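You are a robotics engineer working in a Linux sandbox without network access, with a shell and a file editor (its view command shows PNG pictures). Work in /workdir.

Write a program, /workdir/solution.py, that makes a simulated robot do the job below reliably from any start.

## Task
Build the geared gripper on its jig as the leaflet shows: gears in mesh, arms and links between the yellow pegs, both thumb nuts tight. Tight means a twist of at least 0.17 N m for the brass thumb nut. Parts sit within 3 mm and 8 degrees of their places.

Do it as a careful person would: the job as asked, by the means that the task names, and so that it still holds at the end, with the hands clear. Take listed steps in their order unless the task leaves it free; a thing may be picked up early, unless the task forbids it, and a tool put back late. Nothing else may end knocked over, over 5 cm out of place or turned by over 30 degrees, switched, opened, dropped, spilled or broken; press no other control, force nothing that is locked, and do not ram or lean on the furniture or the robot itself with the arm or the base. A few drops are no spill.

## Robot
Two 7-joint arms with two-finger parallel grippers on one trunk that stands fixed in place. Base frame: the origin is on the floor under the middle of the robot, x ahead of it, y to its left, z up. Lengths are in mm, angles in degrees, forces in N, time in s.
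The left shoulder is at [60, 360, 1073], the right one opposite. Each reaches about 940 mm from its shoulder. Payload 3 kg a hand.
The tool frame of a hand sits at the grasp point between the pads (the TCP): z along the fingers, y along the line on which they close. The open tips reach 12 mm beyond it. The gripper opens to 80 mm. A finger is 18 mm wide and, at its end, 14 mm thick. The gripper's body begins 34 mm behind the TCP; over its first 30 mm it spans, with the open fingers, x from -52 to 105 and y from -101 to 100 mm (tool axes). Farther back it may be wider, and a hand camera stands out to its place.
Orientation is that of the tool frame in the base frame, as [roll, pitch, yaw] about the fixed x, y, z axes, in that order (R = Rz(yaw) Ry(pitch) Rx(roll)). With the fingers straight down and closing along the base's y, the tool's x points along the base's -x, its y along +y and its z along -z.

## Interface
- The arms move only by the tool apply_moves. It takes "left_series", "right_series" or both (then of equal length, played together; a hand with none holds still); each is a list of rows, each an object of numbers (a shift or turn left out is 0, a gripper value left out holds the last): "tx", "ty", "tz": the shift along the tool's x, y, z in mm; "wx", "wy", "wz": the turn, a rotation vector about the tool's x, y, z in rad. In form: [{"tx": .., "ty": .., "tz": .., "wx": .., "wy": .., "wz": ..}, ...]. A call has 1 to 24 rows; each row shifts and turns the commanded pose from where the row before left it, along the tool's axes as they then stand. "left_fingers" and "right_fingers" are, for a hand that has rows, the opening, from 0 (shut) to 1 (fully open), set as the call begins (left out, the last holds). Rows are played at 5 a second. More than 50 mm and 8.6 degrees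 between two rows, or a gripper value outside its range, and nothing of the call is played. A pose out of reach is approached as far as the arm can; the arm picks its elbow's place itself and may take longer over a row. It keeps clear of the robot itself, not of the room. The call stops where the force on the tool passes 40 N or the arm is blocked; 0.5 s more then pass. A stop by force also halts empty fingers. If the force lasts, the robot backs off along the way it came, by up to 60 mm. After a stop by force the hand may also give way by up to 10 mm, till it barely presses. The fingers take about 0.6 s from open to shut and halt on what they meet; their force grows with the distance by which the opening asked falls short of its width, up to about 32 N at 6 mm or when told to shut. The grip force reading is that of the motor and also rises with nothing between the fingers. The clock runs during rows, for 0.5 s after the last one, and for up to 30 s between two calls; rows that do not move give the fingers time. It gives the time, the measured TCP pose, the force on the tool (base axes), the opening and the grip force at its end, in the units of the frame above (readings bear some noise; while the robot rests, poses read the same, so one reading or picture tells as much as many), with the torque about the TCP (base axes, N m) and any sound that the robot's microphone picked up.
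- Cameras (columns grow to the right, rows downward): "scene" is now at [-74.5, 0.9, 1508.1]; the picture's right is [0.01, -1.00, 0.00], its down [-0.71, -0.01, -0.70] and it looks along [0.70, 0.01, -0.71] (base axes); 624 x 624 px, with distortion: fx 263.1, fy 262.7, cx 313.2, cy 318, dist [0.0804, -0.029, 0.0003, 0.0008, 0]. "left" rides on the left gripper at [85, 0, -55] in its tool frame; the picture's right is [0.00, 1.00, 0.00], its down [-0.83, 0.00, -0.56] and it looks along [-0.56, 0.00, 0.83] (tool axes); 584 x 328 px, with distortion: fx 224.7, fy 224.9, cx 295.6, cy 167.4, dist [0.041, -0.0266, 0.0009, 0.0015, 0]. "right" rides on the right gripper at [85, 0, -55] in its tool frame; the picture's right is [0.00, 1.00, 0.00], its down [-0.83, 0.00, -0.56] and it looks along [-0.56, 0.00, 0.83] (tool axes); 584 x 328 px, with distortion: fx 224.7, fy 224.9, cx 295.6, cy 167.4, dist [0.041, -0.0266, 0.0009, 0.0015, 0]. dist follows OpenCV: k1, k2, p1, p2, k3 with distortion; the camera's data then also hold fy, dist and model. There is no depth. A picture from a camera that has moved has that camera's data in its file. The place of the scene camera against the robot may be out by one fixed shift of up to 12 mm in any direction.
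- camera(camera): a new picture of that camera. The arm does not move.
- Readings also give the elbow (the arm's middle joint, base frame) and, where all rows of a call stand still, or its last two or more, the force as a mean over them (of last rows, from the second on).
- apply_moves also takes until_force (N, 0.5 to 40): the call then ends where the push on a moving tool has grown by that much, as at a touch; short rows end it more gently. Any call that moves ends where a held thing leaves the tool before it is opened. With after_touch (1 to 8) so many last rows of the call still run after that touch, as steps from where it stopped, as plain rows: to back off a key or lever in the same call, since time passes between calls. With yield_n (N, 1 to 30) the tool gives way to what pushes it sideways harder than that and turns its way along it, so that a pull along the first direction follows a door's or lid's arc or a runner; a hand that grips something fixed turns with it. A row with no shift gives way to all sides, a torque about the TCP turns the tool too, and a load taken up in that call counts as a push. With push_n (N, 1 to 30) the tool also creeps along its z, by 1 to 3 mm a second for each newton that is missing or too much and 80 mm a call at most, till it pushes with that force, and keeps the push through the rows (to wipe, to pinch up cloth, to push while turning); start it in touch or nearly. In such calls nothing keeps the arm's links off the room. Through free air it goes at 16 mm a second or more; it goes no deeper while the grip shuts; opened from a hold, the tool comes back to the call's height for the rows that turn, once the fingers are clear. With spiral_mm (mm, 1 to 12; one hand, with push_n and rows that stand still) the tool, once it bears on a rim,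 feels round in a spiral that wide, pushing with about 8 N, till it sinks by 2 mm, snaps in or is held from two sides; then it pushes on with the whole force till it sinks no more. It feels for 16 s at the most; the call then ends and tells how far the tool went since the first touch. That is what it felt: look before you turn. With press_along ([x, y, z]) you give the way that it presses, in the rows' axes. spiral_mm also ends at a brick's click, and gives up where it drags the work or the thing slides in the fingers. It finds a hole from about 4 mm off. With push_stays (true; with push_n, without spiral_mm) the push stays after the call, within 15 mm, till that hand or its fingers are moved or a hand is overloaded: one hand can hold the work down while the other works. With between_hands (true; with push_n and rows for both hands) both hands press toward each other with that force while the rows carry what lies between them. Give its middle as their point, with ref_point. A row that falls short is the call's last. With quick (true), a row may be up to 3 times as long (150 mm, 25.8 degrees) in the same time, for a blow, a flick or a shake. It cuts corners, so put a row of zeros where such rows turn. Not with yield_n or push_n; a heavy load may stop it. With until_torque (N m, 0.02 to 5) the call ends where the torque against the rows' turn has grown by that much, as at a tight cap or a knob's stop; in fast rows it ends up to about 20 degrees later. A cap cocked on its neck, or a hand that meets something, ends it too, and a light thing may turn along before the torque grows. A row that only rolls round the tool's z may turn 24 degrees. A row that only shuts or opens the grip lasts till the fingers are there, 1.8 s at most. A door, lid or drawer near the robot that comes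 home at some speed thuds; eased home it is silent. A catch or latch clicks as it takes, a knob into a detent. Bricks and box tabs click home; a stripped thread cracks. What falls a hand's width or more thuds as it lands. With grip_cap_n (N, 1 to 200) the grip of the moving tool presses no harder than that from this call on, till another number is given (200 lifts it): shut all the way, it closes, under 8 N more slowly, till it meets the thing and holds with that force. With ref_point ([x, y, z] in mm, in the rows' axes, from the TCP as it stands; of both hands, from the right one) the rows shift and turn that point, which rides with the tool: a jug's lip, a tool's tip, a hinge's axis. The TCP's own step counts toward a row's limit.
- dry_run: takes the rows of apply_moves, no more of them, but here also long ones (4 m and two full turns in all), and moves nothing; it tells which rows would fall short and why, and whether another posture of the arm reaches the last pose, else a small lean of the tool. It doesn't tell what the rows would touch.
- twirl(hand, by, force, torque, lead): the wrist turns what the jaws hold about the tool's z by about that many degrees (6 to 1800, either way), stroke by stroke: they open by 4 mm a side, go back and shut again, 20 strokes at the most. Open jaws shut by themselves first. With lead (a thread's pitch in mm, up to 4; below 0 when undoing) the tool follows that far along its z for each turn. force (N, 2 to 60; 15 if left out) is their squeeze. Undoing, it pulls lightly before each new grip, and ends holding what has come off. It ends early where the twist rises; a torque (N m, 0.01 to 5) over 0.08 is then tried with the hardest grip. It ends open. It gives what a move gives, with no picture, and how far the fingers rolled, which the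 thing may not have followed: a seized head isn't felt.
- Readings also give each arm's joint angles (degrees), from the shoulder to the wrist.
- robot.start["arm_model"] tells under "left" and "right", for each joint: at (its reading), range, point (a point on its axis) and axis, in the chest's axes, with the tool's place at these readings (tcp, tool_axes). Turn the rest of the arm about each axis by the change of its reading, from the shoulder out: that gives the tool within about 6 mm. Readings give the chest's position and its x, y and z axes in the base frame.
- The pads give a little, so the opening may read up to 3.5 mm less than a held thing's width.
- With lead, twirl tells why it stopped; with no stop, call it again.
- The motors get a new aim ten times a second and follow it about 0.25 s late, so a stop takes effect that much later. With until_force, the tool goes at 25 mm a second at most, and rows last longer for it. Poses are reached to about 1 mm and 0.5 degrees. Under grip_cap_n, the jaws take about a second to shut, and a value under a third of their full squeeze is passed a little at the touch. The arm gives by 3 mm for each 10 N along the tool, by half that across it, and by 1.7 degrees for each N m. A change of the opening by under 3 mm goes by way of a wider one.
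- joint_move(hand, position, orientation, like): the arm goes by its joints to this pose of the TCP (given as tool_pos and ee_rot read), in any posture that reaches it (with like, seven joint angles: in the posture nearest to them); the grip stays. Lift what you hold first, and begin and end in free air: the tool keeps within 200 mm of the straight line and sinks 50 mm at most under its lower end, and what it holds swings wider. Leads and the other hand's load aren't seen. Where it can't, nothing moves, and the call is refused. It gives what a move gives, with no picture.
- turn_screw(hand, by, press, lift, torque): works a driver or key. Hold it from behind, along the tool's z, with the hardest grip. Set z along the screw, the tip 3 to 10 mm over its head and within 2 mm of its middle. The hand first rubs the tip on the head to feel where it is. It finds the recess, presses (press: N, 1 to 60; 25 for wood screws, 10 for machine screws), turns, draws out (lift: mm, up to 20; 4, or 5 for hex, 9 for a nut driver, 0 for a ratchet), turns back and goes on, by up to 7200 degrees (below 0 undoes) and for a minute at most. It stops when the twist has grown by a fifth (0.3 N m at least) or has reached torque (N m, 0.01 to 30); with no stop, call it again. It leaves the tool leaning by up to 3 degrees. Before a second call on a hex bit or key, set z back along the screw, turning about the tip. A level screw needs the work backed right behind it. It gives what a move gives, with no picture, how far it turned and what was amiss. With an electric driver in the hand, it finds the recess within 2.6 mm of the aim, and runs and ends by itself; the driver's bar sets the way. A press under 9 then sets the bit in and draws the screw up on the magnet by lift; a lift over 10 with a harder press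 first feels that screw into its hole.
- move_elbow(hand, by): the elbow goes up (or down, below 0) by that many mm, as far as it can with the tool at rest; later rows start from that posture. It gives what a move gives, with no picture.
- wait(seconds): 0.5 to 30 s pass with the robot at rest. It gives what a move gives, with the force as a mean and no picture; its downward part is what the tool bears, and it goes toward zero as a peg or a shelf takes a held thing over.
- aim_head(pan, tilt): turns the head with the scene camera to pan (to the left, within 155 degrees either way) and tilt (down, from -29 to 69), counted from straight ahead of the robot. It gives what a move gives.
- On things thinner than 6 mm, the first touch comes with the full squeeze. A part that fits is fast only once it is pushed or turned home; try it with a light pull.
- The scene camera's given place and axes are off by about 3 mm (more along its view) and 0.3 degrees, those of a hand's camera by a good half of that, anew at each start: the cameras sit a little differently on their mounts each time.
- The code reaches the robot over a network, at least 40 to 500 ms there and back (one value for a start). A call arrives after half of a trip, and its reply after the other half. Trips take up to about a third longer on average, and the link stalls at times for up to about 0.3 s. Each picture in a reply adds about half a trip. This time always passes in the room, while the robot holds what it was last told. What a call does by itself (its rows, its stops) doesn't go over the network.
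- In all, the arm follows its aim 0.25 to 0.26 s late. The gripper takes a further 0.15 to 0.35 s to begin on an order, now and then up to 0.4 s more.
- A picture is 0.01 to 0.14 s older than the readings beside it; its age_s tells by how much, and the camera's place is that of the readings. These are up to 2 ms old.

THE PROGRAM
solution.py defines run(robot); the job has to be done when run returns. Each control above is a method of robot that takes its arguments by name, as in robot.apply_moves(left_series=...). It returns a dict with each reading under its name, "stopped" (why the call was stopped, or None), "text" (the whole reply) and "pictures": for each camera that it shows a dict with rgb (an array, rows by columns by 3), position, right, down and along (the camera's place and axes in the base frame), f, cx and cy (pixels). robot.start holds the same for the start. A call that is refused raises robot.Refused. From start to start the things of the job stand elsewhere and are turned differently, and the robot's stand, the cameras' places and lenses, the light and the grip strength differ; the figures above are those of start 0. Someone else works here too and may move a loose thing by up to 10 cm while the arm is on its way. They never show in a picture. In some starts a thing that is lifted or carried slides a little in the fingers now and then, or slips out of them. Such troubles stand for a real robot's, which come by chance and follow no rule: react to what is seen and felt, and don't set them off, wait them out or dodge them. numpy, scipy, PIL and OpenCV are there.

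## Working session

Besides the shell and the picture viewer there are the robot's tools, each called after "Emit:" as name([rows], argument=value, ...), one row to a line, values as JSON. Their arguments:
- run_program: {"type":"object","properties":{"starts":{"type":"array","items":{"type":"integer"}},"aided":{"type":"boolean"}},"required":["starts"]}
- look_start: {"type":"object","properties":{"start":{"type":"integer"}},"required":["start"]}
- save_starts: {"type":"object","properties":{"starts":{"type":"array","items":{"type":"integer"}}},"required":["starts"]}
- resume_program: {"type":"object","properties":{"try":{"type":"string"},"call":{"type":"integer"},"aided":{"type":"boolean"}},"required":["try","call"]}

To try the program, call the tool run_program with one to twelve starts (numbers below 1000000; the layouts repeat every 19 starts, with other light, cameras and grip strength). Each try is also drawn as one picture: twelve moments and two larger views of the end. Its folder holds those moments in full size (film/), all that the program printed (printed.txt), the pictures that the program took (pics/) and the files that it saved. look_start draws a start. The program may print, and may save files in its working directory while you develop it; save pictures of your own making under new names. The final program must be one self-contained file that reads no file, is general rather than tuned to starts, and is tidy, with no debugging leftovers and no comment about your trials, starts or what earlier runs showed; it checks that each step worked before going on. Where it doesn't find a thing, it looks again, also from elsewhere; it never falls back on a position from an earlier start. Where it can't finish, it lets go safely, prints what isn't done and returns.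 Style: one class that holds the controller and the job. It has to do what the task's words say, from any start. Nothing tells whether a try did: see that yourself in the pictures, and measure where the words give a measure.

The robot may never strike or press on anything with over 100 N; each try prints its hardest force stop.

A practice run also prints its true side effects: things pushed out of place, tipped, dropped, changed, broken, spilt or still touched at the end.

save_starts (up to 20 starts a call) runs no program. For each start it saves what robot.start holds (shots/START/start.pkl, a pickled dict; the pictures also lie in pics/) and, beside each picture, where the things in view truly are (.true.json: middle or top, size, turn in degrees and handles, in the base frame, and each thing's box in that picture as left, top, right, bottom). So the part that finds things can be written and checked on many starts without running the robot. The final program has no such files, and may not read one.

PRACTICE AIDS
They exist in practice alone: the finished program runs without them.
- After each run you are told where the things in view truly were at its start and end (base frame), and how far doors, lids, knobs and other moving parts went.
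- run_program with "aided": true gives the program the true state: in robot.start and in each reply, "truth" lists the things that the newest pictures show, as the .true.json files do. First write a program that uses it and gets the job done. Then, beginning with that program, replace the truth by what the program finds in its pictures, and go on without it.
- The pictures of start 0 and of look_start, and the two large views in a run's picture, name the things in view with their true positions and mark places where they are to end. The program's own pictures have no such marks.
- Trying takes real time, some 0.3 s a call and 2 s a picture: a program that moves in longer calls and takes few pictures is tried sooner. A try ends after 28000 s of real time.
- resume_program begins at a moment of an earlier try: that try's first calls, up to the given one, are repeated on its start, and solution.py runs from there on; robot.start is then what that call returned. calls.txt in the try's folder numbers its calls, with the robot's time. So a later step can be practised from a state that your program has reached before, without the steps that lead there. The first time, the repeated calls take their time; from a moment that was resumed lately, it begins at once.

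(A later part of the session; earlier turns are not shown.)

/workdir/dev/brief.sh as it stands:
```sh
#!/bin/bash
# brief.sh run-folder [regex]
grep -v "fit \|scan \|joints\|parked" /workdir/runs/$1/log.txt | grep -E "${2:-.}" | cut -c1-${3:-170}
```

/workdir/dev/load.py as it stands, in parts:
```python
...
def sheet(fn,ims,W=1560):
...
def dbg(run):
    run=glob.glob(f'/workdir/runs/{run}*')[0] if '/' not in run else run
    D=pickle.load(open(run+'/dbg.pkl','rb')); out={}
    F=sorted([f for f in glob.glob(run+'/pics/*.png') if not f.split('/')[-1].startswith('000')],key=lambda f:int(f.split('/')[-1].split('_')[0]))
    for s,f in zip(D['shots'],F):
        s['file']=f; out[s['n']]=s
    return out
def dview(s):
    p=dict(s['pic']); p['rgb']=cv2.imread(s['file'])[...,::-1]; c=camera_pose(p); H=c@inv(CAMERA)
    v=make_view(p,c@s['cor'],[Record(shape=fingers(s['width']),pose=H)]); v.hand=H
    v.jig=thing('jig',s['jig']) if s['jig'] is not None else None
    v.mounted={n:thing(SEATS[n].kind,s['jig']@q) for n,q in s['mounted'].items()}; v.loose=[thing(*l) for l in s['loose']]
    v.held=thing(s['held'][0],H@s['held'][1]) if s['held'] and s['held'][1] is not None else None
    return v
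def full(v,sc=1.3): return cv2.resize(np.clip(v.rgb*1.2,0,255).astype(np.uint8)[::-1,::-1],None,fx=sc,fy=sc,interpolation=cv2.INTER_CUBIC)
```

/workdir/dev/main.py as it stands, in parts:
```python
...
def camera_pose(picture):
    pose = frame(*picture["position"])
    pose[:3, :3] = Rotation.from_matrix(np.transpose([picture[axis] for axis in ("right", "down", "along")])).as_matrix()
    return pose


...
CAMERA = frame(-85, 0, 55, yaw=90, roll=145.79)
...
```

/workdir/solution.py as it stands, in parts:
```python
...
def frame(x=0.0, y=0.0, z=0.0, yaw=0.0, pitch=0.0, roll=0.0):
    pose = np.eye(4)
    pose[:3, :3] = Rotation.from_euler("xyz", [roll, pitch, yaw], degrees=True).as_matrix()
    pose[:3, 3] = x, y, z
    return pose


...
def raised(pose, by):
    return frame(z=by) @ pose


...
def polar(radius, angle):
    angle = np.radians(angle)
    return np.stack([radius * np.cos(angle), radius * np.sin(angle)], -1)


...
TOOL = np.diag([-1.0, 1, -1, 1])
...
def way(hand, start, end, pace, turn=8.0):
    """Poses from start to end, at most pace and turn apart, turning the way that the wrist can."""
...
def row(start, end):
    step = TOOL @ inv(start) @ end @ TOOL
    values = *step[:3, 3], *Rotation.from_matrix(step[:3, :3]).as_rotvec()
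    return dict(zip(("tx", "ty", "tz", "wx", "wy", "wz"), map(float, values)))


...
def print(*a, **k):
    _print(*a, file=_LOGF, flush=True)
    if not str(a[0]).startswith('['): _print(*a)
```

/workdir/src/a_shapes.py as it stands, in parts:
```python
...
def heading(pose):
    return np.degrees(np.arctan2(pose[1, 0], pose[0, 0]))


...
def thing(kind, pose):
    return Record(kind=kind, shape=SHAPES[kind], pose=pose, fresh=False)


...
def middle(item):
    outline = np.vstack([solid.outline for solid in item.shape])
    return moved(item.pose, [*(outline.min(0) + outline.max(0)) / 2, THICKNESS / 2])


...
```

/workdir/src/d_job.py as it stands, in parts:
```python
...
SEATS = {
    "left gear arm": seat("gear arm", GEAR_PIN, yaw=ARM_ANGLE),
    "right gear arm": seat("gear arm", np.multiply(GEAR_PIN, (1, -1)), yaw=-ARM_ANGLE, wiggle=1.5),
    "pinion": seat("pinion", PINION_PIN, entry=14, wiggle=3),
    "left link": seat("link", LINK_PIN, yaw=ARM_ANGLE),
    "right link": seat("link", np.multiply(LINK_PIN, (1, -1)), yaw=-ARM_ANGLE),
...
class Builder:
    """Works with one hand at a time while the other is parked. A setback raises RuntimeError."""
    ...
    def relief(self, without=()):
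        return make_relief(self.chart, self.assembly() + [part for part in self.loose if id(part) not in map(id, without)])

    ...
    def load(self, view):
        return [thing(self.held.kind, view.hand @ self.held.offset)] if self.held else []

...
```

```bash
cd /workdir && dev/brief.sh 015_start2 "over|reply|twist|turn|slip|room|SLID" 140 | head -90; grep parked runs/015_start2/log.txt | cut -c1-130
```

```text
[   2.3 #2]    reply None ['right hand out of reach, approached as far as the arm can: row 1'] [420.9, -468.8, 1002.0] F [0.2, 0.2, 0.3] T [
[  12.2 #9]    reply TOUCH [] [609.7, 87.8, 770.0] F [-0.9, 0.4, 0.6] T [-0.02, -0.02, -0.01]
[  60.1 #34]    reply None ['left hand out of reach, approached as far as the arm can: row 1'] [418.5, 469.8, 1000.8] F [0.8, -1.1, -0.1] T 
[ 137.1 #79] over left gear arm err [ 0.65 -0.38] lift 3.1 open 25.2
[ 137.1 #80]    reply TOUCH [] [665.6, 85.5, 788.4] F [0.2, -0.3, -1.2] T [0.04, 0.02, -0.02]
[ 141.1 #82]    reply TOUCH [] [665.6, 85.1, 783.2] F [-0.5, 0.4, -0.5] T [-0.01, 0.0, -0.04]
[ 146.4 #84]    reply TOUCH [] [665.3, 85.9, 783.3] F [-0.4, -1.0, -0.5] T [-0.05, 0.01, -0.04]
[ 168.1 #94]    reply None ['right hand out of reach, approached as far as the arm can: row 1'] [421.6, -468.5, 999.4] F [-0.8, 0.3, -0.9] T
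[ 199.2 #112] over right gear arm err [-0.42  0.88] lift 2.8 open 21.2
[ 218.2 #121]    reply None ['left hand out of reach, approached as far as the arm can: row 1'] [419.4, 470.3, 998.7] F [-0.3, 0.7, -0.5] T 
[ 246.6 #139] over pinion err [0.21 0.24] lift 0.0 open 19.1
[ 252.2 #141]    reply TOUCH [] [597.5, 19.4, 783.4] F [0.0, 0.3, 0.8] T [0.02, 0.01, 0.03]
left link: there is no room to mount the left link as it is held
[ 319.5 #183] over left link err [0.57 0.02] lift 3.0 open 19.4
[ 319.5 #184]    reply TOUCH [] [701.2, 74.6, 789.8] F [0.0, 0.6, 0.2] T [0.01, 0.01, -0.02]
[ 322.7 #186]    reply TOUCH [] [700.8, 75.2, 788.7] F [-0.4, 1.2, -0.9] T [0.01, -0.04, -0.04]
[ 371.0 #211] over right link err [-0.1   0.68] lift 2.8 open 25.4
[ 410.4 #234] over left jaw err [0.01 0.02] lift 0.0 open 27.2
[ 416.0 #236]    reply TOUCH [] [685.1, 80.5, 780.5] F [0.2, 0.0, -0.1] T [-0.01, -0.01, -0.01]
[ 440.3 #251]    reply stopped in row 7 (right hand): the held thing left the tool; the commanded pose is now the measured one [] [632.2, -4
right jaw: the right jaw slipped out of the fingers
[ 507.8 #291] over right jaw err [ 0.45 -0.31] lift 0.0 open 27.2
[ 520.8 #297] plan cover cover left grasp [-10.0, 0.0, 14.5, 0.0, 0.0, 0.0] at [691.08, 170.55, 754.22, 0.43, 0.0, 0.0] cost 1.5 open 71.2 d
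[ 527.3 #300]    reply None ['right hand out of reach, approached as far as the arm can: row 1'] [421.7, -465.8, 999.6] F [0.1, -0.4, 0.6] T
[ 533.3 #303] plan cover cover left grasp [-10.0, 0.0, 14.5, 0.0, 0.0, 0.0] at [691.57, 171.57, 754.22, 0.61, 0.0, 0.0] cost 0.0 open 71.2 d
[ 544.8 #310] held cover 58.2 [10.74, -0.15, -14.67, 0.79, -0.13, 0.03] ref [10.73, -0.15, -14.66, 0.79, -0.24, 0.03]
[ 556.3 #318] over cover err [-0.38  0.32] lift 0.0 open 71.2
[ 561.9 #320]    reply TOUCH [] [621.1, 39.1, 787.5] F [0.0, 0.7, -0.6] T [0.03, 0.06, 0.02]
[ 572.9 #326] verified cover [0.18, -0.37, -0.0, 0.15, 0.0, 0.0]
[ 598.9 #343] over front nut err [ 0.32 -0.07] lift 6.2 open 31.0
[ 598.9 #344]    reply TOUCH [] [652.6, 40.3, 798.4] F [-0.3, 0.8, -0.3] T [0.02, 0.01, -0.02]
[ 614.1 #347] turn 260 z 797.2 F [-2.   1.3  1. ] T [-0.04 -0.04 -0.05]
[ 634.3 #355] turn 260 z 793.7 F [ 3.9  0.2 -0.6] T [ 0.03 -0.02  0.  ]
[ 653.7 #363] turn 260 z 793.4 F [-1.3  1.4  0.5] T [ 0.    0.03 -0.04]
[ 673.8 #371] turn 260 z 793.0 F [ 2.9  2.2 -0.6] T [0.03 0.03 0.  ]
[ 693.8 #379] turn 260 z 792.8 F [ 3.2 -0.4  0. ] T [ 0.02 -0.09  0.03]
[ 713.8 #387] turn 260 z 793.0 F [2.9 0.9 0.2] T [-0.04 -0.01  0.02]
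[ 734.5 #395] turn 260 z 793.4 F [ 1.1  0.4 -2. ] T [-0.04 -0.04 -0.01]
[ 755.4 #403] turn 260 z 793.0 F [ 0.6 -0.3 -1.7] T [-0.01 -0.04 -0.02]
[ 765.4 #410]    reply TORQUE [] [650.8, 40.2, 794.7] F [-0.3, 1.7, -0.8] T [0.01, 0.02, -0.09]
[ 769.5 #410] turn 85 z 794.2 F [-0.3  1.7 -0.8] T [ 0.01  0.02 -0.09]
[ 770.5 #411] turn 1 z 794.2 F [-0.4  0.8  0.8] T [ 0.03 -0.02  0.08]
[ 773.4 #414] twist 0.050
[ 774.4 #415] turn 2 z 794.2 F [-0.5 -1.4  0.5] T [ 0.03 -0.02  0.15]
[ 777.3 #418] twist 0.087
[ 778.3 #419] turn 2 z 794.1 F [ 0.  -0.7  0.2] T [0.01 0.01 0.09]
[ 781.2 #422] twist 0.080
[ 782.2 #423] turn 2 z 794.1 F [-0.4  0.9 -0.3] T [ 0.03 -0.01  0.11]
[ 785.2 #426] twist 0.073
[ 786.2 #427] turn 2 z 794.1 F [-0.1  1.3  1. ] T [0.01 0.01 0.18]
[ 789.2 #430] twist 0.110
[ 790.1 #431] turn 2 z 794.1 F [-0.1 -0.1 -0.6] T [-0.02  0.01  0.17]
[ 793.1 #434] twist 0.100
[ 794.1 #435] turn 2 z 794.1 F [ 0.1 -0.4  0.8] T [ 0.   -0.04  0.13]
[ 797.0 #438] twist 0.113
[ 798.0 #439] turn 2 z 794.1 F [1.2 1.5 0.7] T [-0.03  0.04  0.07]
[ 801.0 #442] twist 0.017
[ 808.7 #449]    reply TORQUE [] [651.4, 40.2, 794.5] F [1.4, 1.1, -1.3] T [-0.06, 0.01, -0.05]
[ 809.9 #449] turn 1 z 794.0 F [ 1.4  1.1 -1.3] T [-0.06  0.01 -0.05]
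[ 810.9 #450] turn 2 z 794.0 F [-1.8  0.1  2.4] T [0.04 0.1  0.24]
[ 813.8 #453] twist 0.120
[ 814.9 #454] turn 2 z 794.0 F [ 2.3 -2.4  0.5] T [0.02 0.09 0.22]
[ 817.9 #457] twist 0.103
[ 818.9 #458] turn 2 z 794.0 F [ 0.2 -0.3  0.3] T [0.1  0.15 0.16]
[ 821.9 #461] twist 0.083
[ 823.0 #462] turn 2 z 794.0 F [-0.3  0.   1.5] T [0.05 0.05 0.19]
[ 826.0 #465] twist 0.097
[ 826.9 #466] turn 2 z 794.0 F [ 2.  -1.5  0.7] T [0.03 0.12 0.19]
[ 829.9 #469] twist 0.083
[ 830.9 #470] turn 2 z 793.9 F [-1.9  0.1  1.8] T [-0.03 -0.06  0.15]
[ 833.9 #473] twist 0.037
[ 841.6 #480]    reply TORQUE [] [651.3, 39.7, 794.5] F [-2.5, 0.4, 1.2] T [0.07, 0.11, -0.07]
[ 843.2 #480] turn 0 z 794.0 F [-2.5  0.4  1.2] T [ 0.07  0.11 -0.07]
[ 844.2 #481] turn 1 z 794.0 F [ 1.5 -0.7 -0.5] T [-0.02 -0.09  0.35]
[ 847.1 #484] twist 0.177
[ 848.1 #485] turn 1 z 793.9 F [-1.7 -0.4  1. ] T [-0.14 -0.22  0.27]
[ 851.0 #488] twist 0.197
[ 852.8 #489] turn 2 z 793.9 F [1.4 0.  0. ] T [0.11 0.17 0.18]
[ 855.9 #492] twist 0.153
[ 856.9 #493] turn 2 z 794.0 F [ 0.5 -0.2 -0.1] T [-0.07 -0.09  0.36]
[ 859.8 #496] twist 0.217
[ 860.9 #497] turn 2 z 794.2 F [ 0.1 -0.6 -0.3] T [0.05 0.11 0.32]
[ 863.8 #500] twist 0.197
[ 864.9 #501] turn 2 z 794.3 F [ 1.4 -0.4  0.4] T [0.06 0.11 0.25]
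[ 867.8 #504] twist 0.197
[ 868.8 #505] turn 2 z 794.3 F [-2.6  0.7  1.8] T [-0.05 -0.07  0.22]
[ 872.5 #508] twist 0.173
[ 873.5 #509] turn 2 z 794.3 F [-2.3 -0.4  3.1] T [-0.09 -0.15  0.21]
[ 876.4 #512] twist 0.157
[ 877.4 #513] turn 2 z 794.2 F [-0.7  0.5  3.4] T [0.05 0.04 0.22]
[   3.4 #2]    parked right [-3.7, -25.4, -13.4, 154.9, -7.5, 50.1, -11.0] [420.9, -468.8, 1002.0]
[  61.3 #34]    parked left [-9.4, -25.2, -7.7, 155.5, -4.5, 49.6, -13.3] [418.5, 469.8, 1000.8]
[ 169.2 #94]    parked right [-9.6, -24.7, -7.4, 155.3, -3.9, 49.0, -13.8] [421.6, -468.5, 999.4]
[ 219.2 #121]    parked left [0.0, -25.8, -17.6, 155.5, -9.9, 49.5, -9.9] [419.4, 470.3, 998.7]
[ 528.5 #300]    parked right [0.2, -25.6, -16.9, 155.2, -9.4, 49.7, -8.9] [421.7, -465.8, 999.6]
[1229.3 #737]    parked left [7.2, -27.5, -25.0, 155.0, -14.2, 51.3, -6.2] [417.7, 470.4, 1001.9]
```

```bash
cd /workdir && dev/brief.sh 015_start6 "plan|held|over|reply|SLID|room|verified" 165 | head -75
```

```text
[   2.3 #2]    reply None ['right hand out of reach, approached as far as the arm can: row 1'] [420.2, -469.2, 1000.3] F [-0.7, 0.3, 0.3] T [0.02, 0.0, 0.02]
[  12.1 #9]    reply TOUCH [] [608.2, 38.5, 769.8] F [-0.7, -0.3, 1.0] T [0.02, 0.0, -0.01]
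[  60.5 #35]    reply None ['left hand out of reach, approached as far as the arm can: row 1'] [419.6, 471.6, 1000.2] F [0.5, -0.4, 0.2] T [0.01, 0.02, -0.01]
[ 107.2 #62] plan left gear arm gear arm right grasp [42.0, 0.0, 14.5, 0.0, 0.0, 0.0] at [600.25, 112.88, 754.15, -12.24, 0.0, 0.0] cost 3.0 open 25.2 direct
[ 114.5 #65] plan left gear arm gear arm right grasp [42.0, 0.0, 14.5, 0.0, 0.0, 0.0] at [600.28, 112.21, 754.15, -12.36, 0.0, 0.0] cost 2.0 open 25.2 direct
[ 127.2 #72] held gear arm 12.0 [-40.33, -0.32, -14.58, -0.02, 0.04, -0.23] ref [-40.07, -0.32, -14.91, -0.02, -0.27, -0.23]
[ 138.2 #80] over left gear arm err [0.22 0.11] lift 2.6 open 25.2
[ 143.8 #82]    reply TOUCH [] [664.2, 35.1, 778.6] F [-0.6, -0.1, -0.2] T [0.01, -0.01, -0.02]
[ 146.8 #84]    reply TOUCH [] [663.7, 34.8, 774.4] F [0.3, 0.1, -0.6] T [-0.03, 0.01, 0.03]
[ 154.8 #88] verified left gear arm [-0.11, 0.17, 0.0, 0.24, 0.0, 0.0]
[ 154.8 #88] plan right gear arm gear arm right grasp [33.0, 0.0, 14.5, 0.0, 0.0, 0.0] at [562.63, 246.76, 754.15, 83.31, 0.0, 0.0] cost 1.0 open 25.2 direct
[ 158.0 #90] plan right gear arm gear arm right grasp [33.0, 0.0, 14.5, 0.0, 0.0, 0.0] at [562.46, 247.43, 754.15, 83.27, 0.0, 0.0] cost 0.0 open 25.2 direct
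[ 169.0 #97] held gear arm 12.0 [-32.72, -0.53, -13.16, 0.47, 0.23, -0.09] ref [-32.81, -0.53, -13.09, 0.47, 0.4, -0.09]
right gear arm: there is no room to mount the right gear arm as it is held
[ 193.0 #110] plan right gear arm gear arm right grasp [33.0, 0.0, 14.5, 0.0, 0.0, 0.0] at [562.88, 109.33, 754.15, 59.35, 0.0, 0.0] cost 0.0 open 25.2 direct
[ 195.3 #112] plan right gear arm gear arm right grasp [33.0, 0.0, 14.5, 0.0, 0.0, 0.0] at [562.94, 109.19, 754.15, 59.35, 0.0, 0.0] cost 0.0 open 25.2 direct
[ 206.4 #119] held gear arm 12.2 [-33.44, -0.18, -14.27, -0.16, 0.24, -0.06] ref [-33.24, -0.18, -14.51, -0.16, 0.2, -0.06]
[ 218.5 #127] over right gear arm err [ 0.23 -0.22] lift 2.8 open 19.2
[ 218.5 #128]    reply TOUCH [] [659.0, -50.8, 789.0] F [0.5, -0.5, 0.0] T [-0.01, 0.01, 0.01]
[ 222.4 #130]    reply TOUCH [] [659.8, -50.8, 789.7] F [-1.1, -0.2, 0.6] T [0.0, 0.05, 0.04]
[ 225.0 #132]    reply TOUCH [] [659.6, -50.0, 787.6] F [-1.0, 0.4, -0.5] T [-0.01, 0.02, 0.02]
[ 228.7 #134]    reply TOUCH [] [658.9, -50.8, 786.1] F [-1.2, 0.9, -0.6] T [0.02, 0.05, -0.02]
[ 232.5 #136]    reply TOUCH [] [658.7, -51.5, 786.2] F [-0.8, 0.4, -1.0] T [0.01, -0.01, 0.01]
[ 235.4 #138]    reply TOUCH [] [659.6, -49.8, 786.0] F [-0.5, -0.6, 0.0] T [0.0, 0.01, 0.06]
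[ 238.6 #140]    reply TOUCH [] [658.2, -51.2, 782.3] F [-0.7, 0.2, 0.8] T [0.01, 0.03, -0.03]
[ 243.6 #142]    reply TOUCH [] [658.3, -51.8, 782.9] F [-0.8, 0.9, -0.5] T [-0.01, -0.02, 0.03]
[ 246.4 #144]    reply TOUCH [] [659.3, -50.5, 784.1] F [-4.1, -0.3, -0.4] T [0.0, 0.02, 0.1]
[ 249.1 #146]    reply TOUCH [] [659.5, -49.8, 783.8] F [0.1, -1.7, -0.8] T [0.02, 0.01, 0.0]
[ 252.4 #148]    reply TOUCH [] [658.7, -51.4, 774.7] F [-2.7, -0.4, 0.4] T [0.0, 0.02, 0.08]
[ 262.6 #152] verified right gear arm [0.04, -0.06, 0.0, -1.34, 0.0, 0.0]
[ 262.6 #152] plan pinion pinion right grasp [0.0, 0.0, 25.0, 22.5, 0.0, 0.0] at [553.94, -199.11, 764.65, 6.94, 0.0, 0.0] cost 1.0 open 23.1 direct
[ 266.9 #155] plan pinion pinion right grasp [0.0, 0.0, 25.0, 22.5, 0.0, 0.0] at [554.1, -199.36, 764.65, 6.71, 0.0, 0.0] cost 0.0 open 23.1 direct
[ 278.6 #162] held pinion 10.5 [-0.05, -0.26, -24.73, -22.5, 0.13, 0.0] ref [-0.43, -0.26, -24.64, -22.51, 1.26, -0.46]
[ 283.2 #165] hold SLID [1.3, -0.26, -26.2, -22.5, 0.41, -0.11] [([600.0, -31.0, 802.0], 47.0, 0)]
[ 289.4 #170] over pinion err [-0.16 -0.77] lift 0.0 open 23.1
[ 289.4 #171]    reply TOUCH [] [597.2, -30.8, 796.2] F [0.9, 0.5, -0.1] T [-0.02, 0.0, 0.02]
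[ 293.4 #173]    reply TOUCH [] [597.1, -31.0, 796.3] F [0.1, 0.7, -0.4] T [0.02, -0.01, -0.02]
[ 296.7 #175]    reply TOUCH [] [596.9, -30.7, 796.3] F [-0.3, 0.3, -0.1] T [0.0, 0.0, 0.06]
[ 300.4 #177]    reply TOUCH [] [597.4, -30.5, 796.2] F [0.2, 0.3, -1.0] T [-0.01, 0.0, 0.01]
[ 303.6 #179]    reply TOUCH [] [597.0, -31.6, 796.2] F [-0.5, -0.6, 0.4] T [-0.01, 0.0, -0.01]
[ 307.1 #181]    reply TOUCH [] [596.9, -30.9, 796.2] F [0.8, 1.5, 0.8] T [0.0, 0.01, -0.03]
[ 310.6 #183]    reply TOUCH [] [597.0, -30.8, 796.3] F [-0.3, -0.1, 0.3] T [0.03, 0.04, 0.03]
[ 314.1 #185]    reply TOUCH [] [598.4, -30.3, 795.1] F [1.0, 1.2, 1.4] T [-0.02, -0.01, 0.01]
[ 318.2 #187]    reply TOUCH [] [598.5, -29.9, 793.9] F [1.4, 0.1, -0.1] T [-0.02, -0.03, 0.01]
[ 321.9 #189]    reply TOUCH [] [596.1, -30.9, 796.3] F [-0.9, 1.0, 0.8] T [-0.01, 0.01, 0.04]
[ 324.5 #191]    reply TOUCH [] [598.0, -31.2, 796.3] F [0.9, -1.1, 0.6] T [-0.01, -0.02, 0.01]
[ 327.7 #193]    reply TOUCH [] [596.8, -29.5, 796.2] F [-0.4, -0.3, -0.1] T [-0.02, 0.02, 0.02]
[ 331.3 #195]    reply TOUCH [] [597.7, -32.0, 796.2] F [0.1, 0.0, 0.6] T [0.01, 0.02, -0.01]
[ 334.5 #197]    reply TOUCH [] [598.3, -29.9, 795.5] F [0.2, -0.3, 0.6] T [-0.04, -0.01, 0.01]
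[ 338.2 #199]    reply TOUCH [] [596.0, -31.5, 796.2] F [-0.2, -0.6, -0.5] T [0.0, -0.04, 0.03]
[ 356.8 #210] plan pinion pinion right grasp [0.0, 0.0, 25.0, 22.5, 0.0, 0.0] at [551.36, 68.53, 764.65, 23.02, 0.0, 0.0] cost 0.0 open 23.1 direct
[ 359.9 #212] plan pinion pinion right grasp [0.0, 0.0, 25.0, 22.5, 0.0, 0.0] at [551.15, 67.99, 764.65, 22.54, 0.0, 0.0] cost 0.0 open 23.1 direct
[ 371.0 #219] held pinion 10.6 [1.27, -0.42, -25.29, -22.5, 0.29, 0.12] ref [0.7, -0.42, -24.98, -22.51, 1.4, -0.34]
[ 376.3 #223] hold SLID [2.54, -0.42, -26.5, -22.5, -0.18, 0.32] [([599.0, -31.0, 801.0], 47.0, 1)]
[ 382.6 #228] over pinion err [0.4  0.38] lift 0.0 open 23.1
[ 382.6 #229]    reply TOUCH [] [596.3, -31.8, 796.9] F [-0.9, 0.6, 0.1] T [0.01, 0.01, -0.05]
[ 386.1 #231]    reply TOUCH [] [596.6, -31.8, 796.8] F [-0.3, 0.4, 0.3] T [-0.02, 0.02, -0.01]
[ 389.1 #233]    reply TOUCH [] [597.4, -30.9, 796.1] F [0.5, 0.3, 0.7] T [0.0, 0.0, 0.0]
[ 392.9 #235]    reply TOUCH [] [595.5, -31.3, 797.0] F [-0.2, -0.9, -0.3] T [0.01, 0.01, 0.01]
[ 396.0 #237]    reply TOUCH [] [597.5, -30.5, 795.2] F [0.4, 1.1, -0.1] T [0.0, -0.02, -0.02]
[ 400.1 #239]    reply TOUCH [] [596.4, -31.2, 797.0] F [0.3, 1.0, 0.3] T [-0.02, -0.01, 0.0]
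[ 402.7 #241]    reply TOUCH [] [597.7, -30.5, 795.8] F [1.1, 0.0, 1.1] T [0.01, 0.0, -0.02]
[ 406.8 #243]    reply TOUCH [] [596.3, -30.6, 796.8] F [-0.3, 0.4, 0.4] T [0.02, 0.02, -0.01]
[ 409.8 #245]    reply TOUCH [] [597.7, -30.5, 792.9] F [-0.2, 0.7, -0.6] T [0.03, -0.02, 0.04]
[ 414.4 #247]    reply TOUCH [] [596.6, -31.0, 794.3] F [3.7, 0.5, -0.9] T [0.04, -0.05, 0.02]
[ 417.4 #249]    reply TOUCH [] [597.0, -31.1, 795.9] F [0.8, 0.3, 1.0] T [0.03, -0.02, 0.03]
[ 420.4 #251]    reply TOUCH [] [595.8, -31.1, 796.6] F [-0.2, -0.8, 0.1] T [0.03, 0.0, 0.01]
[ 423.2 #253]    reply TOUCH [] [596.1, -32.1, 796.7] F [0.7, -0.1, 0.7] T [0.01, -0.02, 0.01]
[ 426.6 #255]    reply TOUCH [] [597.1, -30.5, 786.9] F [0.5, 0.2, 0.4] T [-0.01, -0.01, 0.0]
[ 433.5 #257]    reply TOUCH [] [596.8, -30.9, 788.8] F [3.5, 1.1, -0.2] T [-0.01, -0.05, 0.03]
[ 451.8 #268] plan pinion pinion right grasp [0.0, 0.0, 25.0, 22.5, 0.0, 0.0] at [552.99, 69.44, 764.65, 22.6, 0.0, 0.0] cost 0.0 open 23.1 direct
[ 455.1 #270] plan pinion pinion right grasp [0.0, 0.0, 25.0, 22.5, 0.0, 0.0] at [552.95, 69.17, 764.65, 22.12, 0.0, 0.0] cost 0.0 open 23.1 direct
[ 466.0 #277] held pinion 10.7 [1.23, -0.42, -25.45, -22.5, -0.18, 0.09] ref [0.68, -0.42, -25.12, -22.5, 0.61, -0.24]
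[ 471.2 #281] hold SLID [2.16, -0.42, -26.4, -22.5, -0.15, 0.08] [([597.0, -31.0, 802.0], 47.0, 1)]
[ 477.5 #286] over pinion err [0.2  0.93] lift 0.0 open 23.1
```

```bash
cd /workdir && cat > dev/e1.py <<'E'


def run(robot):
    np.set_printoptions(precision=2, suppress=True, linewidth=200)
    st=[robot.start]; H='right'
    def pose(): return frame(*st[0][H+'_tool_pos'], *st[0][H+'_ee_rot'][::-1]) @ TOOL
    def to(T,pace,start=None,**k):
        ps=way(H,pose() if start is None else start,T,pace); st[0]=robot.apply_moves(right_series=[row(a,b) for a,b in zip(ps,ps[1:])],**k)
    P0=raised(pose(),1.5)
    res={}
    for r,a in [(0,0),(.7,0),(.7,90),(.7,180),(.7,270),(1.2,45),(1.2,135),(1.2,225),(1.2,315)]:
        for mode,k in (('plain',{}),('yield',dict(yield_n=1))):
            T=frame(*polar(r,a))@P0
            to(raised(pose(),P0[2,3]+2-pose()[2,3]),2); to(T,2)
            e=(pose()-P0)[:2,3]; t=st[0]['time_s']
            to(raised(T,-12),0.5,start=T,until_force=4.5,**k)
            print(mode,r,a,'at',e,'->',(pose()-P0)[:3,3],st[0][H+'_ee_rot'],st[0][H+'_force'],'stop' if st[0]['stopped'] else 'OK',round(st[0]['time_s']-t,1))
E
cat src/[a-c]_*.py dev/e1.py > solution.py
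```

```text
(no output)
```

Emit:
resume_program(try="013_start2", call=82)

```text
start 2: the program ran to its end; ended at 282 s after 54 calls; force stops 0; side effects: gr arm0 is still touched; picture: runs/016_start2/film.png
truly, at the start (base frame, mm): gear arm middle [589.0, 175.0, 750.0], turned 64.0 degrees; straight link middle [671.0, -126.0, 750.0], turned -179.0 degrees; left jaw middle [724.0, -65.0, 751.0], turned -91.0 degrees; gear arm middle [575.0, 298.0, 750.0], turned -37.0 degrees; straight link middle [584.0, -84.0, 750.0], turned 1.0 degrees; right jaw middle [639.0, -194.0, 751.0], turned -73.0 degrees; drive pinion middle [741.0, -185.0, 753.0], turned 110.0 degrees; cover plate middle [701.0, 171.0, 744.0], turned -89.0 degrees; brass thumb nut middle [707.0, 240.0, 747.0], turned 179.0 degrees; brass thumb nut middle [752.0, 275.0, 747.0], turned 177.0 degrees; ink pad middle [600.0, -400.0, 808.0], turned -90.0 degrees; rubber stamp middle [760.0, -390.0, 839.0], turned -90.0 degrees; blue plug middle [692.0, 419.0, 746.0], turned -90.0 degrees; blue lead middle [603.0, 445.0, 743.0]; blue plug middle [692.0, 471.0, 746.0], turned -90.0 degrees; gripper leaflet middle [838.0, 40.0, 889.0], turned -90.0 degrees
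truly, at the end (base frame, mm): gear arm middle [644.0, 69.0, 783.0], turned 38.0 degrees; straight link middle [671.0, -126.0, 750.0], turned -179.0 degrees; left jaw middle [724.0, -65.0, 751.0], turned -91.0 degrees; gear arm middle [575.0, 298.0, 750.0], turned -37.0 degrees; straight link middle [584.0, -84.0, 750.0], turned 1.0 degrees; right jaw middle [639.0, -194.0, 751.0], turned -73.0 degrees; drive pinion middle [741.0, -185.0, 753.0], turned 110.0 degrees; cover plate middle [701.0, 171.0, 744.0], turned -89.0 degrees; brass thumb nut middle [707.0, 240.0, 747.0], turned 179.0 degrees; brass thumb nut middle [752.0, 275.0, 747.0], turned 177.0 degrees; gripper jig middle [667.0, 40.0, 762.0], turned -90.0 degrees; gripper leaflet middle [838.0, 40.0, 889.0], turned -90.0 degrees; blue lead middle [603.0, 445.0, 743.0]; red lead middle [604.0, 575.0, 743.0]; blue plug middle [692.0, 419.0, 746.0], turned -90.0 degrees; blue plug middle [692.0, 471.0, 746.0], turned -90.0 degrees
plain 0 0 at [0.1 0.6] -> [-0.7  0.7 -4.1] [179.7, -0.5, -141.8] [-2.1, -1.6, -0.6] stop 2.7
yield 0 0 at [ 0.  -0.5] -> [ 0.  -0.5 -2.2] [179.6, -0.8, -141.9] [-0.2, 1.1, 0.8] OK 5.6
plain 0.7 0 at [1.  0.3] -> [ 1.1  0.2 -1.4] [179.6, -0.2, -141.8] [0.0, 0.8, 0.2] stop 2.6
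yield 0.7 0 at [-0.2  0. ] -> [ -0.7   0.2 -10.7] [179.6, -0.3, -141.8] [-0.5, 0.1, 0.1] OK 5.8
plain 0.7 90 at [-0.5  0.3] -> [ -0.9   0.8 -11.7] [179.6, -0.3, -141.8] [-0.9, -0.3, 1.2] OK 5.6
yield 0.7 90 at [-0.5  0.5] -> [ -0.7   0.3 -12.6] [179.6, -0.3, -141.8] [0.0, 0.2, 0.3] OK 5.5
plain 0.7 180 at [-1.5  0.5] -> [ -1.4   0.1 -12.8] [179.9, 0.0, -141.8] [0.4, -0.9, -0.1] OK 5.6
yield 0.7 180 at [-0.4  0.2] -> [ -0.9   0.2 -11.3] [179.9, 0.0, -141.8] [0.2, -0.4, 0.2] OK 5.6
plain 0.7 270 at [0.2 0. ] -> [ -0.8  -0.3 -11.9] [179.8, 0.1, -142.0] [-0.2, 1.8, -1.1] OK 5.5
yield 0.7 270 at [ 0.1 -0.5] -> [ -0.4  -0.2 -11.5] [179.6, -0.3, -141.8] [-0.8, 0.5, 0.4] OK 5.6
plain 1.2 45 at [0.  0.7] -> [-0.6  0.3 -3.9] [179.8, 0.0, -141.9] [-0.6, -0.4, 0.0] stop 2.4
yield 1.2 45 at [0.6 0.6] -> [ 1.1  1.8 -2.3] [179.6, -1.1, -141.4] [0.5, 0.3, 2.4] OK 5.6
plain 1.2 135 at [-0.3  0.1] -> [ -1.3   0.5 -11.3] [179.6, -0.3, -141.9] [0.5, 0.0, -0.1] OK 5.6
yield 1.2 135 at [-1.2  0.6] -> [ -1.6   0.5 -11.5] [179.6, -0.2, -141.4] [0.0, -0.3, -0.5] OK 5.6
plain 1.2 225 at [-0.5 -1.1] -> [ -1.   -0.5 -12.2] [179.8, 0.2, -142.1] [0.2, 3.2, 0.7] OK 5.6
yield 1.2 225 at [-0.3 -0.4] -> [ -0.8  -0.3 -10.8] [179.6, -0.2, -141.9] [-0.6, 0.0, 0.5] OK 5.6
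plain 1.2 315 at [ 0.7 -0.1] -> [ 1.  -1.  -1.5] [179.6, -0.3, -141.5] [-1.3, -0.1, 0.7] stop 2.6
yield 1.2 315 at [ 0.6 -0.7] -> [-0.5  0.3 -4.3] [179.7, -1.0, -141.9] [-1.0, 0.5, 0.3] OK 5.7
```

```bash
cd /workdir/dev && cat > b1.py <<'E'
from load import *
import sys
for run in sys.argv[1:]:
    D=dbg(run); seen=set(); prev=None
    for n,s in D.items():
        for name,p in s['mounted'].items():
            if name not in seen and 'nut' not in name:
                seen.add(name)
                if 'jaw' in name: continue
                H=camera_pose(prev['pic'])@inv(CAMERA)
                e=(s['jig']@p-s['jig']@SEATS[name].pose)[:3,3]
                print(run,f'{name:15s}',s['hand'][0],'head %4.0f'%heading(H),'world',e[:2],'hand',(H[:3,:3].T@e)[:2], 'jig',s['jig'][:2,3], round(heading(s['jig']),2))
        prev=s
E
python b1.py 012_start0 013_start0 013_start2 015_start2 015_start6 015_start9
```

```text
012_start0 left gear arm   r head   38 world [ 0.19 -0.11] hand [ 0.08 -0.21] jig [681.74 -60.07] 0.15
012_start0 right gear arm  l head  -37 world [ 0.06 -0.58] hand [ 0.39 -0.43] jig [682.2  -59.27] 0.44
012_start0 pinion          r head   23 world [ 0.37 -0.12] hand [ 0.3  -0.25] jig [681.23 -60.32] 0.46
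012_start0 left link       r head   38 world [ 0.39 -0.28] hand [ 0.13 -0.46] jig [681.95 -60.39] 0.61
012_start0 right link      r head  -36 world [-0.1   0.23] hand [-0.22  0.13] jig [681.67 -60.7 ] 0.58
012_start0 cover           l head    1 world [ 0.86 -0.56] hand [ 0.84 -0.57] jig [681.39 -59.18] 0.17
013_start0 left gear arm   r head   38 world [ 0.47 -0.37] hand [ 0.14 -0.58] jig [681.68 -60.06] 0.34
013_start0 right gear arm  l head  -37 world [-0.21  0.11] hand [-0.23 -0.04] jig [681.74 -59.11] 0.56
013_start0 pinion          r head   23 world [0.11 0.41] hand [0.26 0.33] jig [681.51 -60.2 ] 0.48
013_start0 left link       r head   38 world [ 0.46 -0.26] hand [ 0.19 -0.49] jig [681.62 -60.01] 0.75
013_start0 right link      r head  -37 world [-0.08 -0.07] hand [-0.02 -0.1 ] jig [681.47 -60.23] 0.51
013_start2 left gear arm   r head   37 world [0.16 0.32] hand [0.32 0.16] jig [631.63  39.6 ] 0.34
013_start2 right gear arm  l head  -37 world [-0.6  -0.18] hand [-0.37 -0.51] jig [631.84  40.29] 0.37
013_start2 pinion          r head   24 world [-0.08  0.29] hand [0.04 0.3 ] jig [631.26  39.23] 0.2
013_start2 left link       r head   38 world [ 0.36 -0.1 ] hand [ 0.23 -0.3 ] jig [631.35  39.49] 0.44
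013_start2 right link      r head  -37 world [0.61 0.29] hand [0.31 0.6 ] jig [631.28  39.39] 0.37
013_start2 cover           l head   -0 world [-0.16  0.52] hand [-0.16  0.52] jig [631.63  39.98] -0.2
015_start2 left gear arm   r head   37 world [0.18 0.33] hand [0.35 0.15] jig [632.    39.42] 0.3
015_start2 right gear arm  l head  -37 world [0.28 0.58] hand [-0.13  0.63] jig [631.73  39.87] 0.2
015_start2 pinion          r head   22 world [-0.09  0.04] hand [-0.07  0.07] jig [631.24  38.97] -0.12
015_start2 left link       r head   38 world [0.3  0.35] hand [0.46 0.1 ] jig [631.71  39.19] 0.08
015_start2 right link      r head  -36 world [ 0.5  -0.12] hand [0.47 0.2 ] jig [631.71  39.  ] -0.03
015_start2 cover           l head   -1 world [ 0.12 -0.28] hand [ 0.13 -0.28] jig [631.42  39.71] -0.23
015_start6 left gear arm   r head   37 world [-0.18  0.11] hand [-0.07  0.2 ] jig [632.56 -10.39] 0.21
015_start6 right gear arm  r head  -38 world [ 0.14 -0.1 ] hand [0.17 0.01] jig [632.68 -10.47] 0.02
015_start6 pinion          r head   25 world [0.57 0.63] hand [0.79 0.33] jig [632.38 -10.45] 0.12
015_start6 left link       r head   38 world [0.27 0.46] hand [0.5  0.19] jig [632.37 -10.39] 0.4
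015_start9 left gear arm   r head   37 world [0.71 0.27] hand [ 0.73 -0.21] jig [631.45  40.45] 0.02
015_start9 right gear arm  l head  -36 world [0.23 0.16] hand [0.09 0.27] jig [632.39  40.28] 0.14
```

```bash
cd /workdir/dev && cat >> load.py <<'E'

def builder(run,n=None):
    run=glob.glob(f'/workdir/runs/{run}*')[0]
    D=pickle.load(open(run+'/dbg.pkl','rb')); s=[x for x in D['shots'] if n is None or x['n']<=n][-1]
    b=Builder.__new__(Builder); b.chart=Record(**D['chart']); b.hand=s['hand']; b.jig=thing('jig',s['jig']); b.mounted=dict(s['mounted'])
    b.loose=[thing(*l) for l in s['loose']]; b.held=None; b.done=[]; b.aim=camera_pose(s['pic'])@inv(CAMERA); b.pose=lambda:b.aim
    return b
def relief_img(b,sc=1):
    r=b.relief(); h=r.heights-b.chart.table
    im=cv2.applyColorMap((np.clip(h,0,200)**.5*18).astype(np.uint8),cv2.COLORMAP_TURBO)[...,::-1].copy()
    im=im.transpose(1,0,2)[::-1,::-1]
    return np.ascontiguousarray(im[60:560,150:1130])
E
cat > d4.py <<'E'
from load import *
ims=[]
for run in ('015_start6','015_start9'):
    b=builder(run); print([(p.kind,middle(p)[:2].round().tolist(),round(heading(p.pose))) for p in b.loose]); ims.append(relief_img(b))
D=dbg('015_start9'); ks=[k for k in D if 48<k<62]; print(ks)
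ims.append(full(dview(D[ks[1]]),1.3));ims.append(full(dview(D[ks[2]]),1.3))
sheet('../pics/a.png',ims,W=1560)
E
python d4.py; cd ..; grep scan runs/015_start6/log.txt | tail -12 | cut -c1-230
```

```text
[('left jaw', [715.0, -129.0], -6), ('cover', [713.0, 140.0], 12), ('nut', [695.0, 234.0], 12), ('nut', [764.0, 244.0], -3), ('right jaw', [719.0, -236.0], 147), ('link', [619.0, -233.0], 14)]
[('link', [636.0, -69.0], -17), ('link', [720.0, -49.0], 3), ('cover', [710.0, 157.0], 6), ('nut', [708.0, 272.0], 3), ('nut', [749.0, 323.0], 6), ('right jaw', [558.0, -196.0], 51), ('left jaw', [706.0, -157.0], -110), ('pinion', [802.0, -221.0], 25)]
[50, 54, 58, 61]
[ 359.9 #212] scan right left jaw(714,-127,-5) link(599,-136,0) cover(713,140,12) nut(695,233,-5) nut(764,244,-3) right jaw(719,-236,148) link(620,-232,14) pinion*(551,68,0)
[ 439.7 #261] scan right left jaw(714,-127,-5) link(599,-136,0) cover(713,140,12) nut(695,233,-5) nut(764,244,-3) right jaw(719,-236,148) link(620,-232,14)
[ 451.8 #268] scan right left jaw(715,-128,-5) link(600,-136,0) cover(713,141,12) nut(696,234,12) nut(764,244,-3) right jaw(719,-236,148) link(620,-232,14) pinion(553,69,0)
[ 455.1 #270] scan right left jaw(714,-127,-5) link(600,-136,0) cover(713,140,12) nut(695,234,12) nut(764,244,-3) right jaw(719,-236,148) link(620,-232,14) pinion*(553,69,-0)
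[ 509.6 #304] scan right left jaw(715,-129,-6) cover(713,140,12) nut(695,234,12) nut(764,244,-3) right jaw(719,-236,148) link(620,-232,14) link*(600,-137,0)
[ 549.6 #327] scan right left jaw(715,-129,-6) cover(713,140,12) nut(695,234,12) nut(764,244,-3) right jaw(719,-236,148) link*(619,-233,14)
[ 554.3 #331] scan right left jaw(715,-129,-6) cover(713,140,12) nut(695,234,12) nut(764,244,-3) right jaw(719,-236,147) link(619,-233,14)
[ 559.2 #335] scan right left jaw(715,-129,-6) cover(713,140,12) nut(695,234,12) nut(764,244,-3) right jaw(719,-235,147) link(619,-232,14)
[ 564.7 #338] scan right left jaw(715,-129,-6) cover(713,140,12) nut(695,234,12) nut(764,244,-3) right jaw(719,-236,148) link*(619,-233,14)
[ 569.5 #342] scan right left jaw(715,-129,-6) cover(713,140,12) nut(695,234,12) nut(764,244,-3) right jaw(719,-236,148) link(619,-233,14)
[ 574.4 #346] scan right left jaw(715,-129,-6) cover(713,140,12) nut(695,234,12) nut(764,244,-3) right jaw(719,-236,147) link(619,-233,14)
[ 579.6 #350] scan right left jaw(715,-129,-6) cover(713,140,12) nut(695,234,12) nut(764,244,-3) right jaw(719,-236,147) link(619,-233,14)
```

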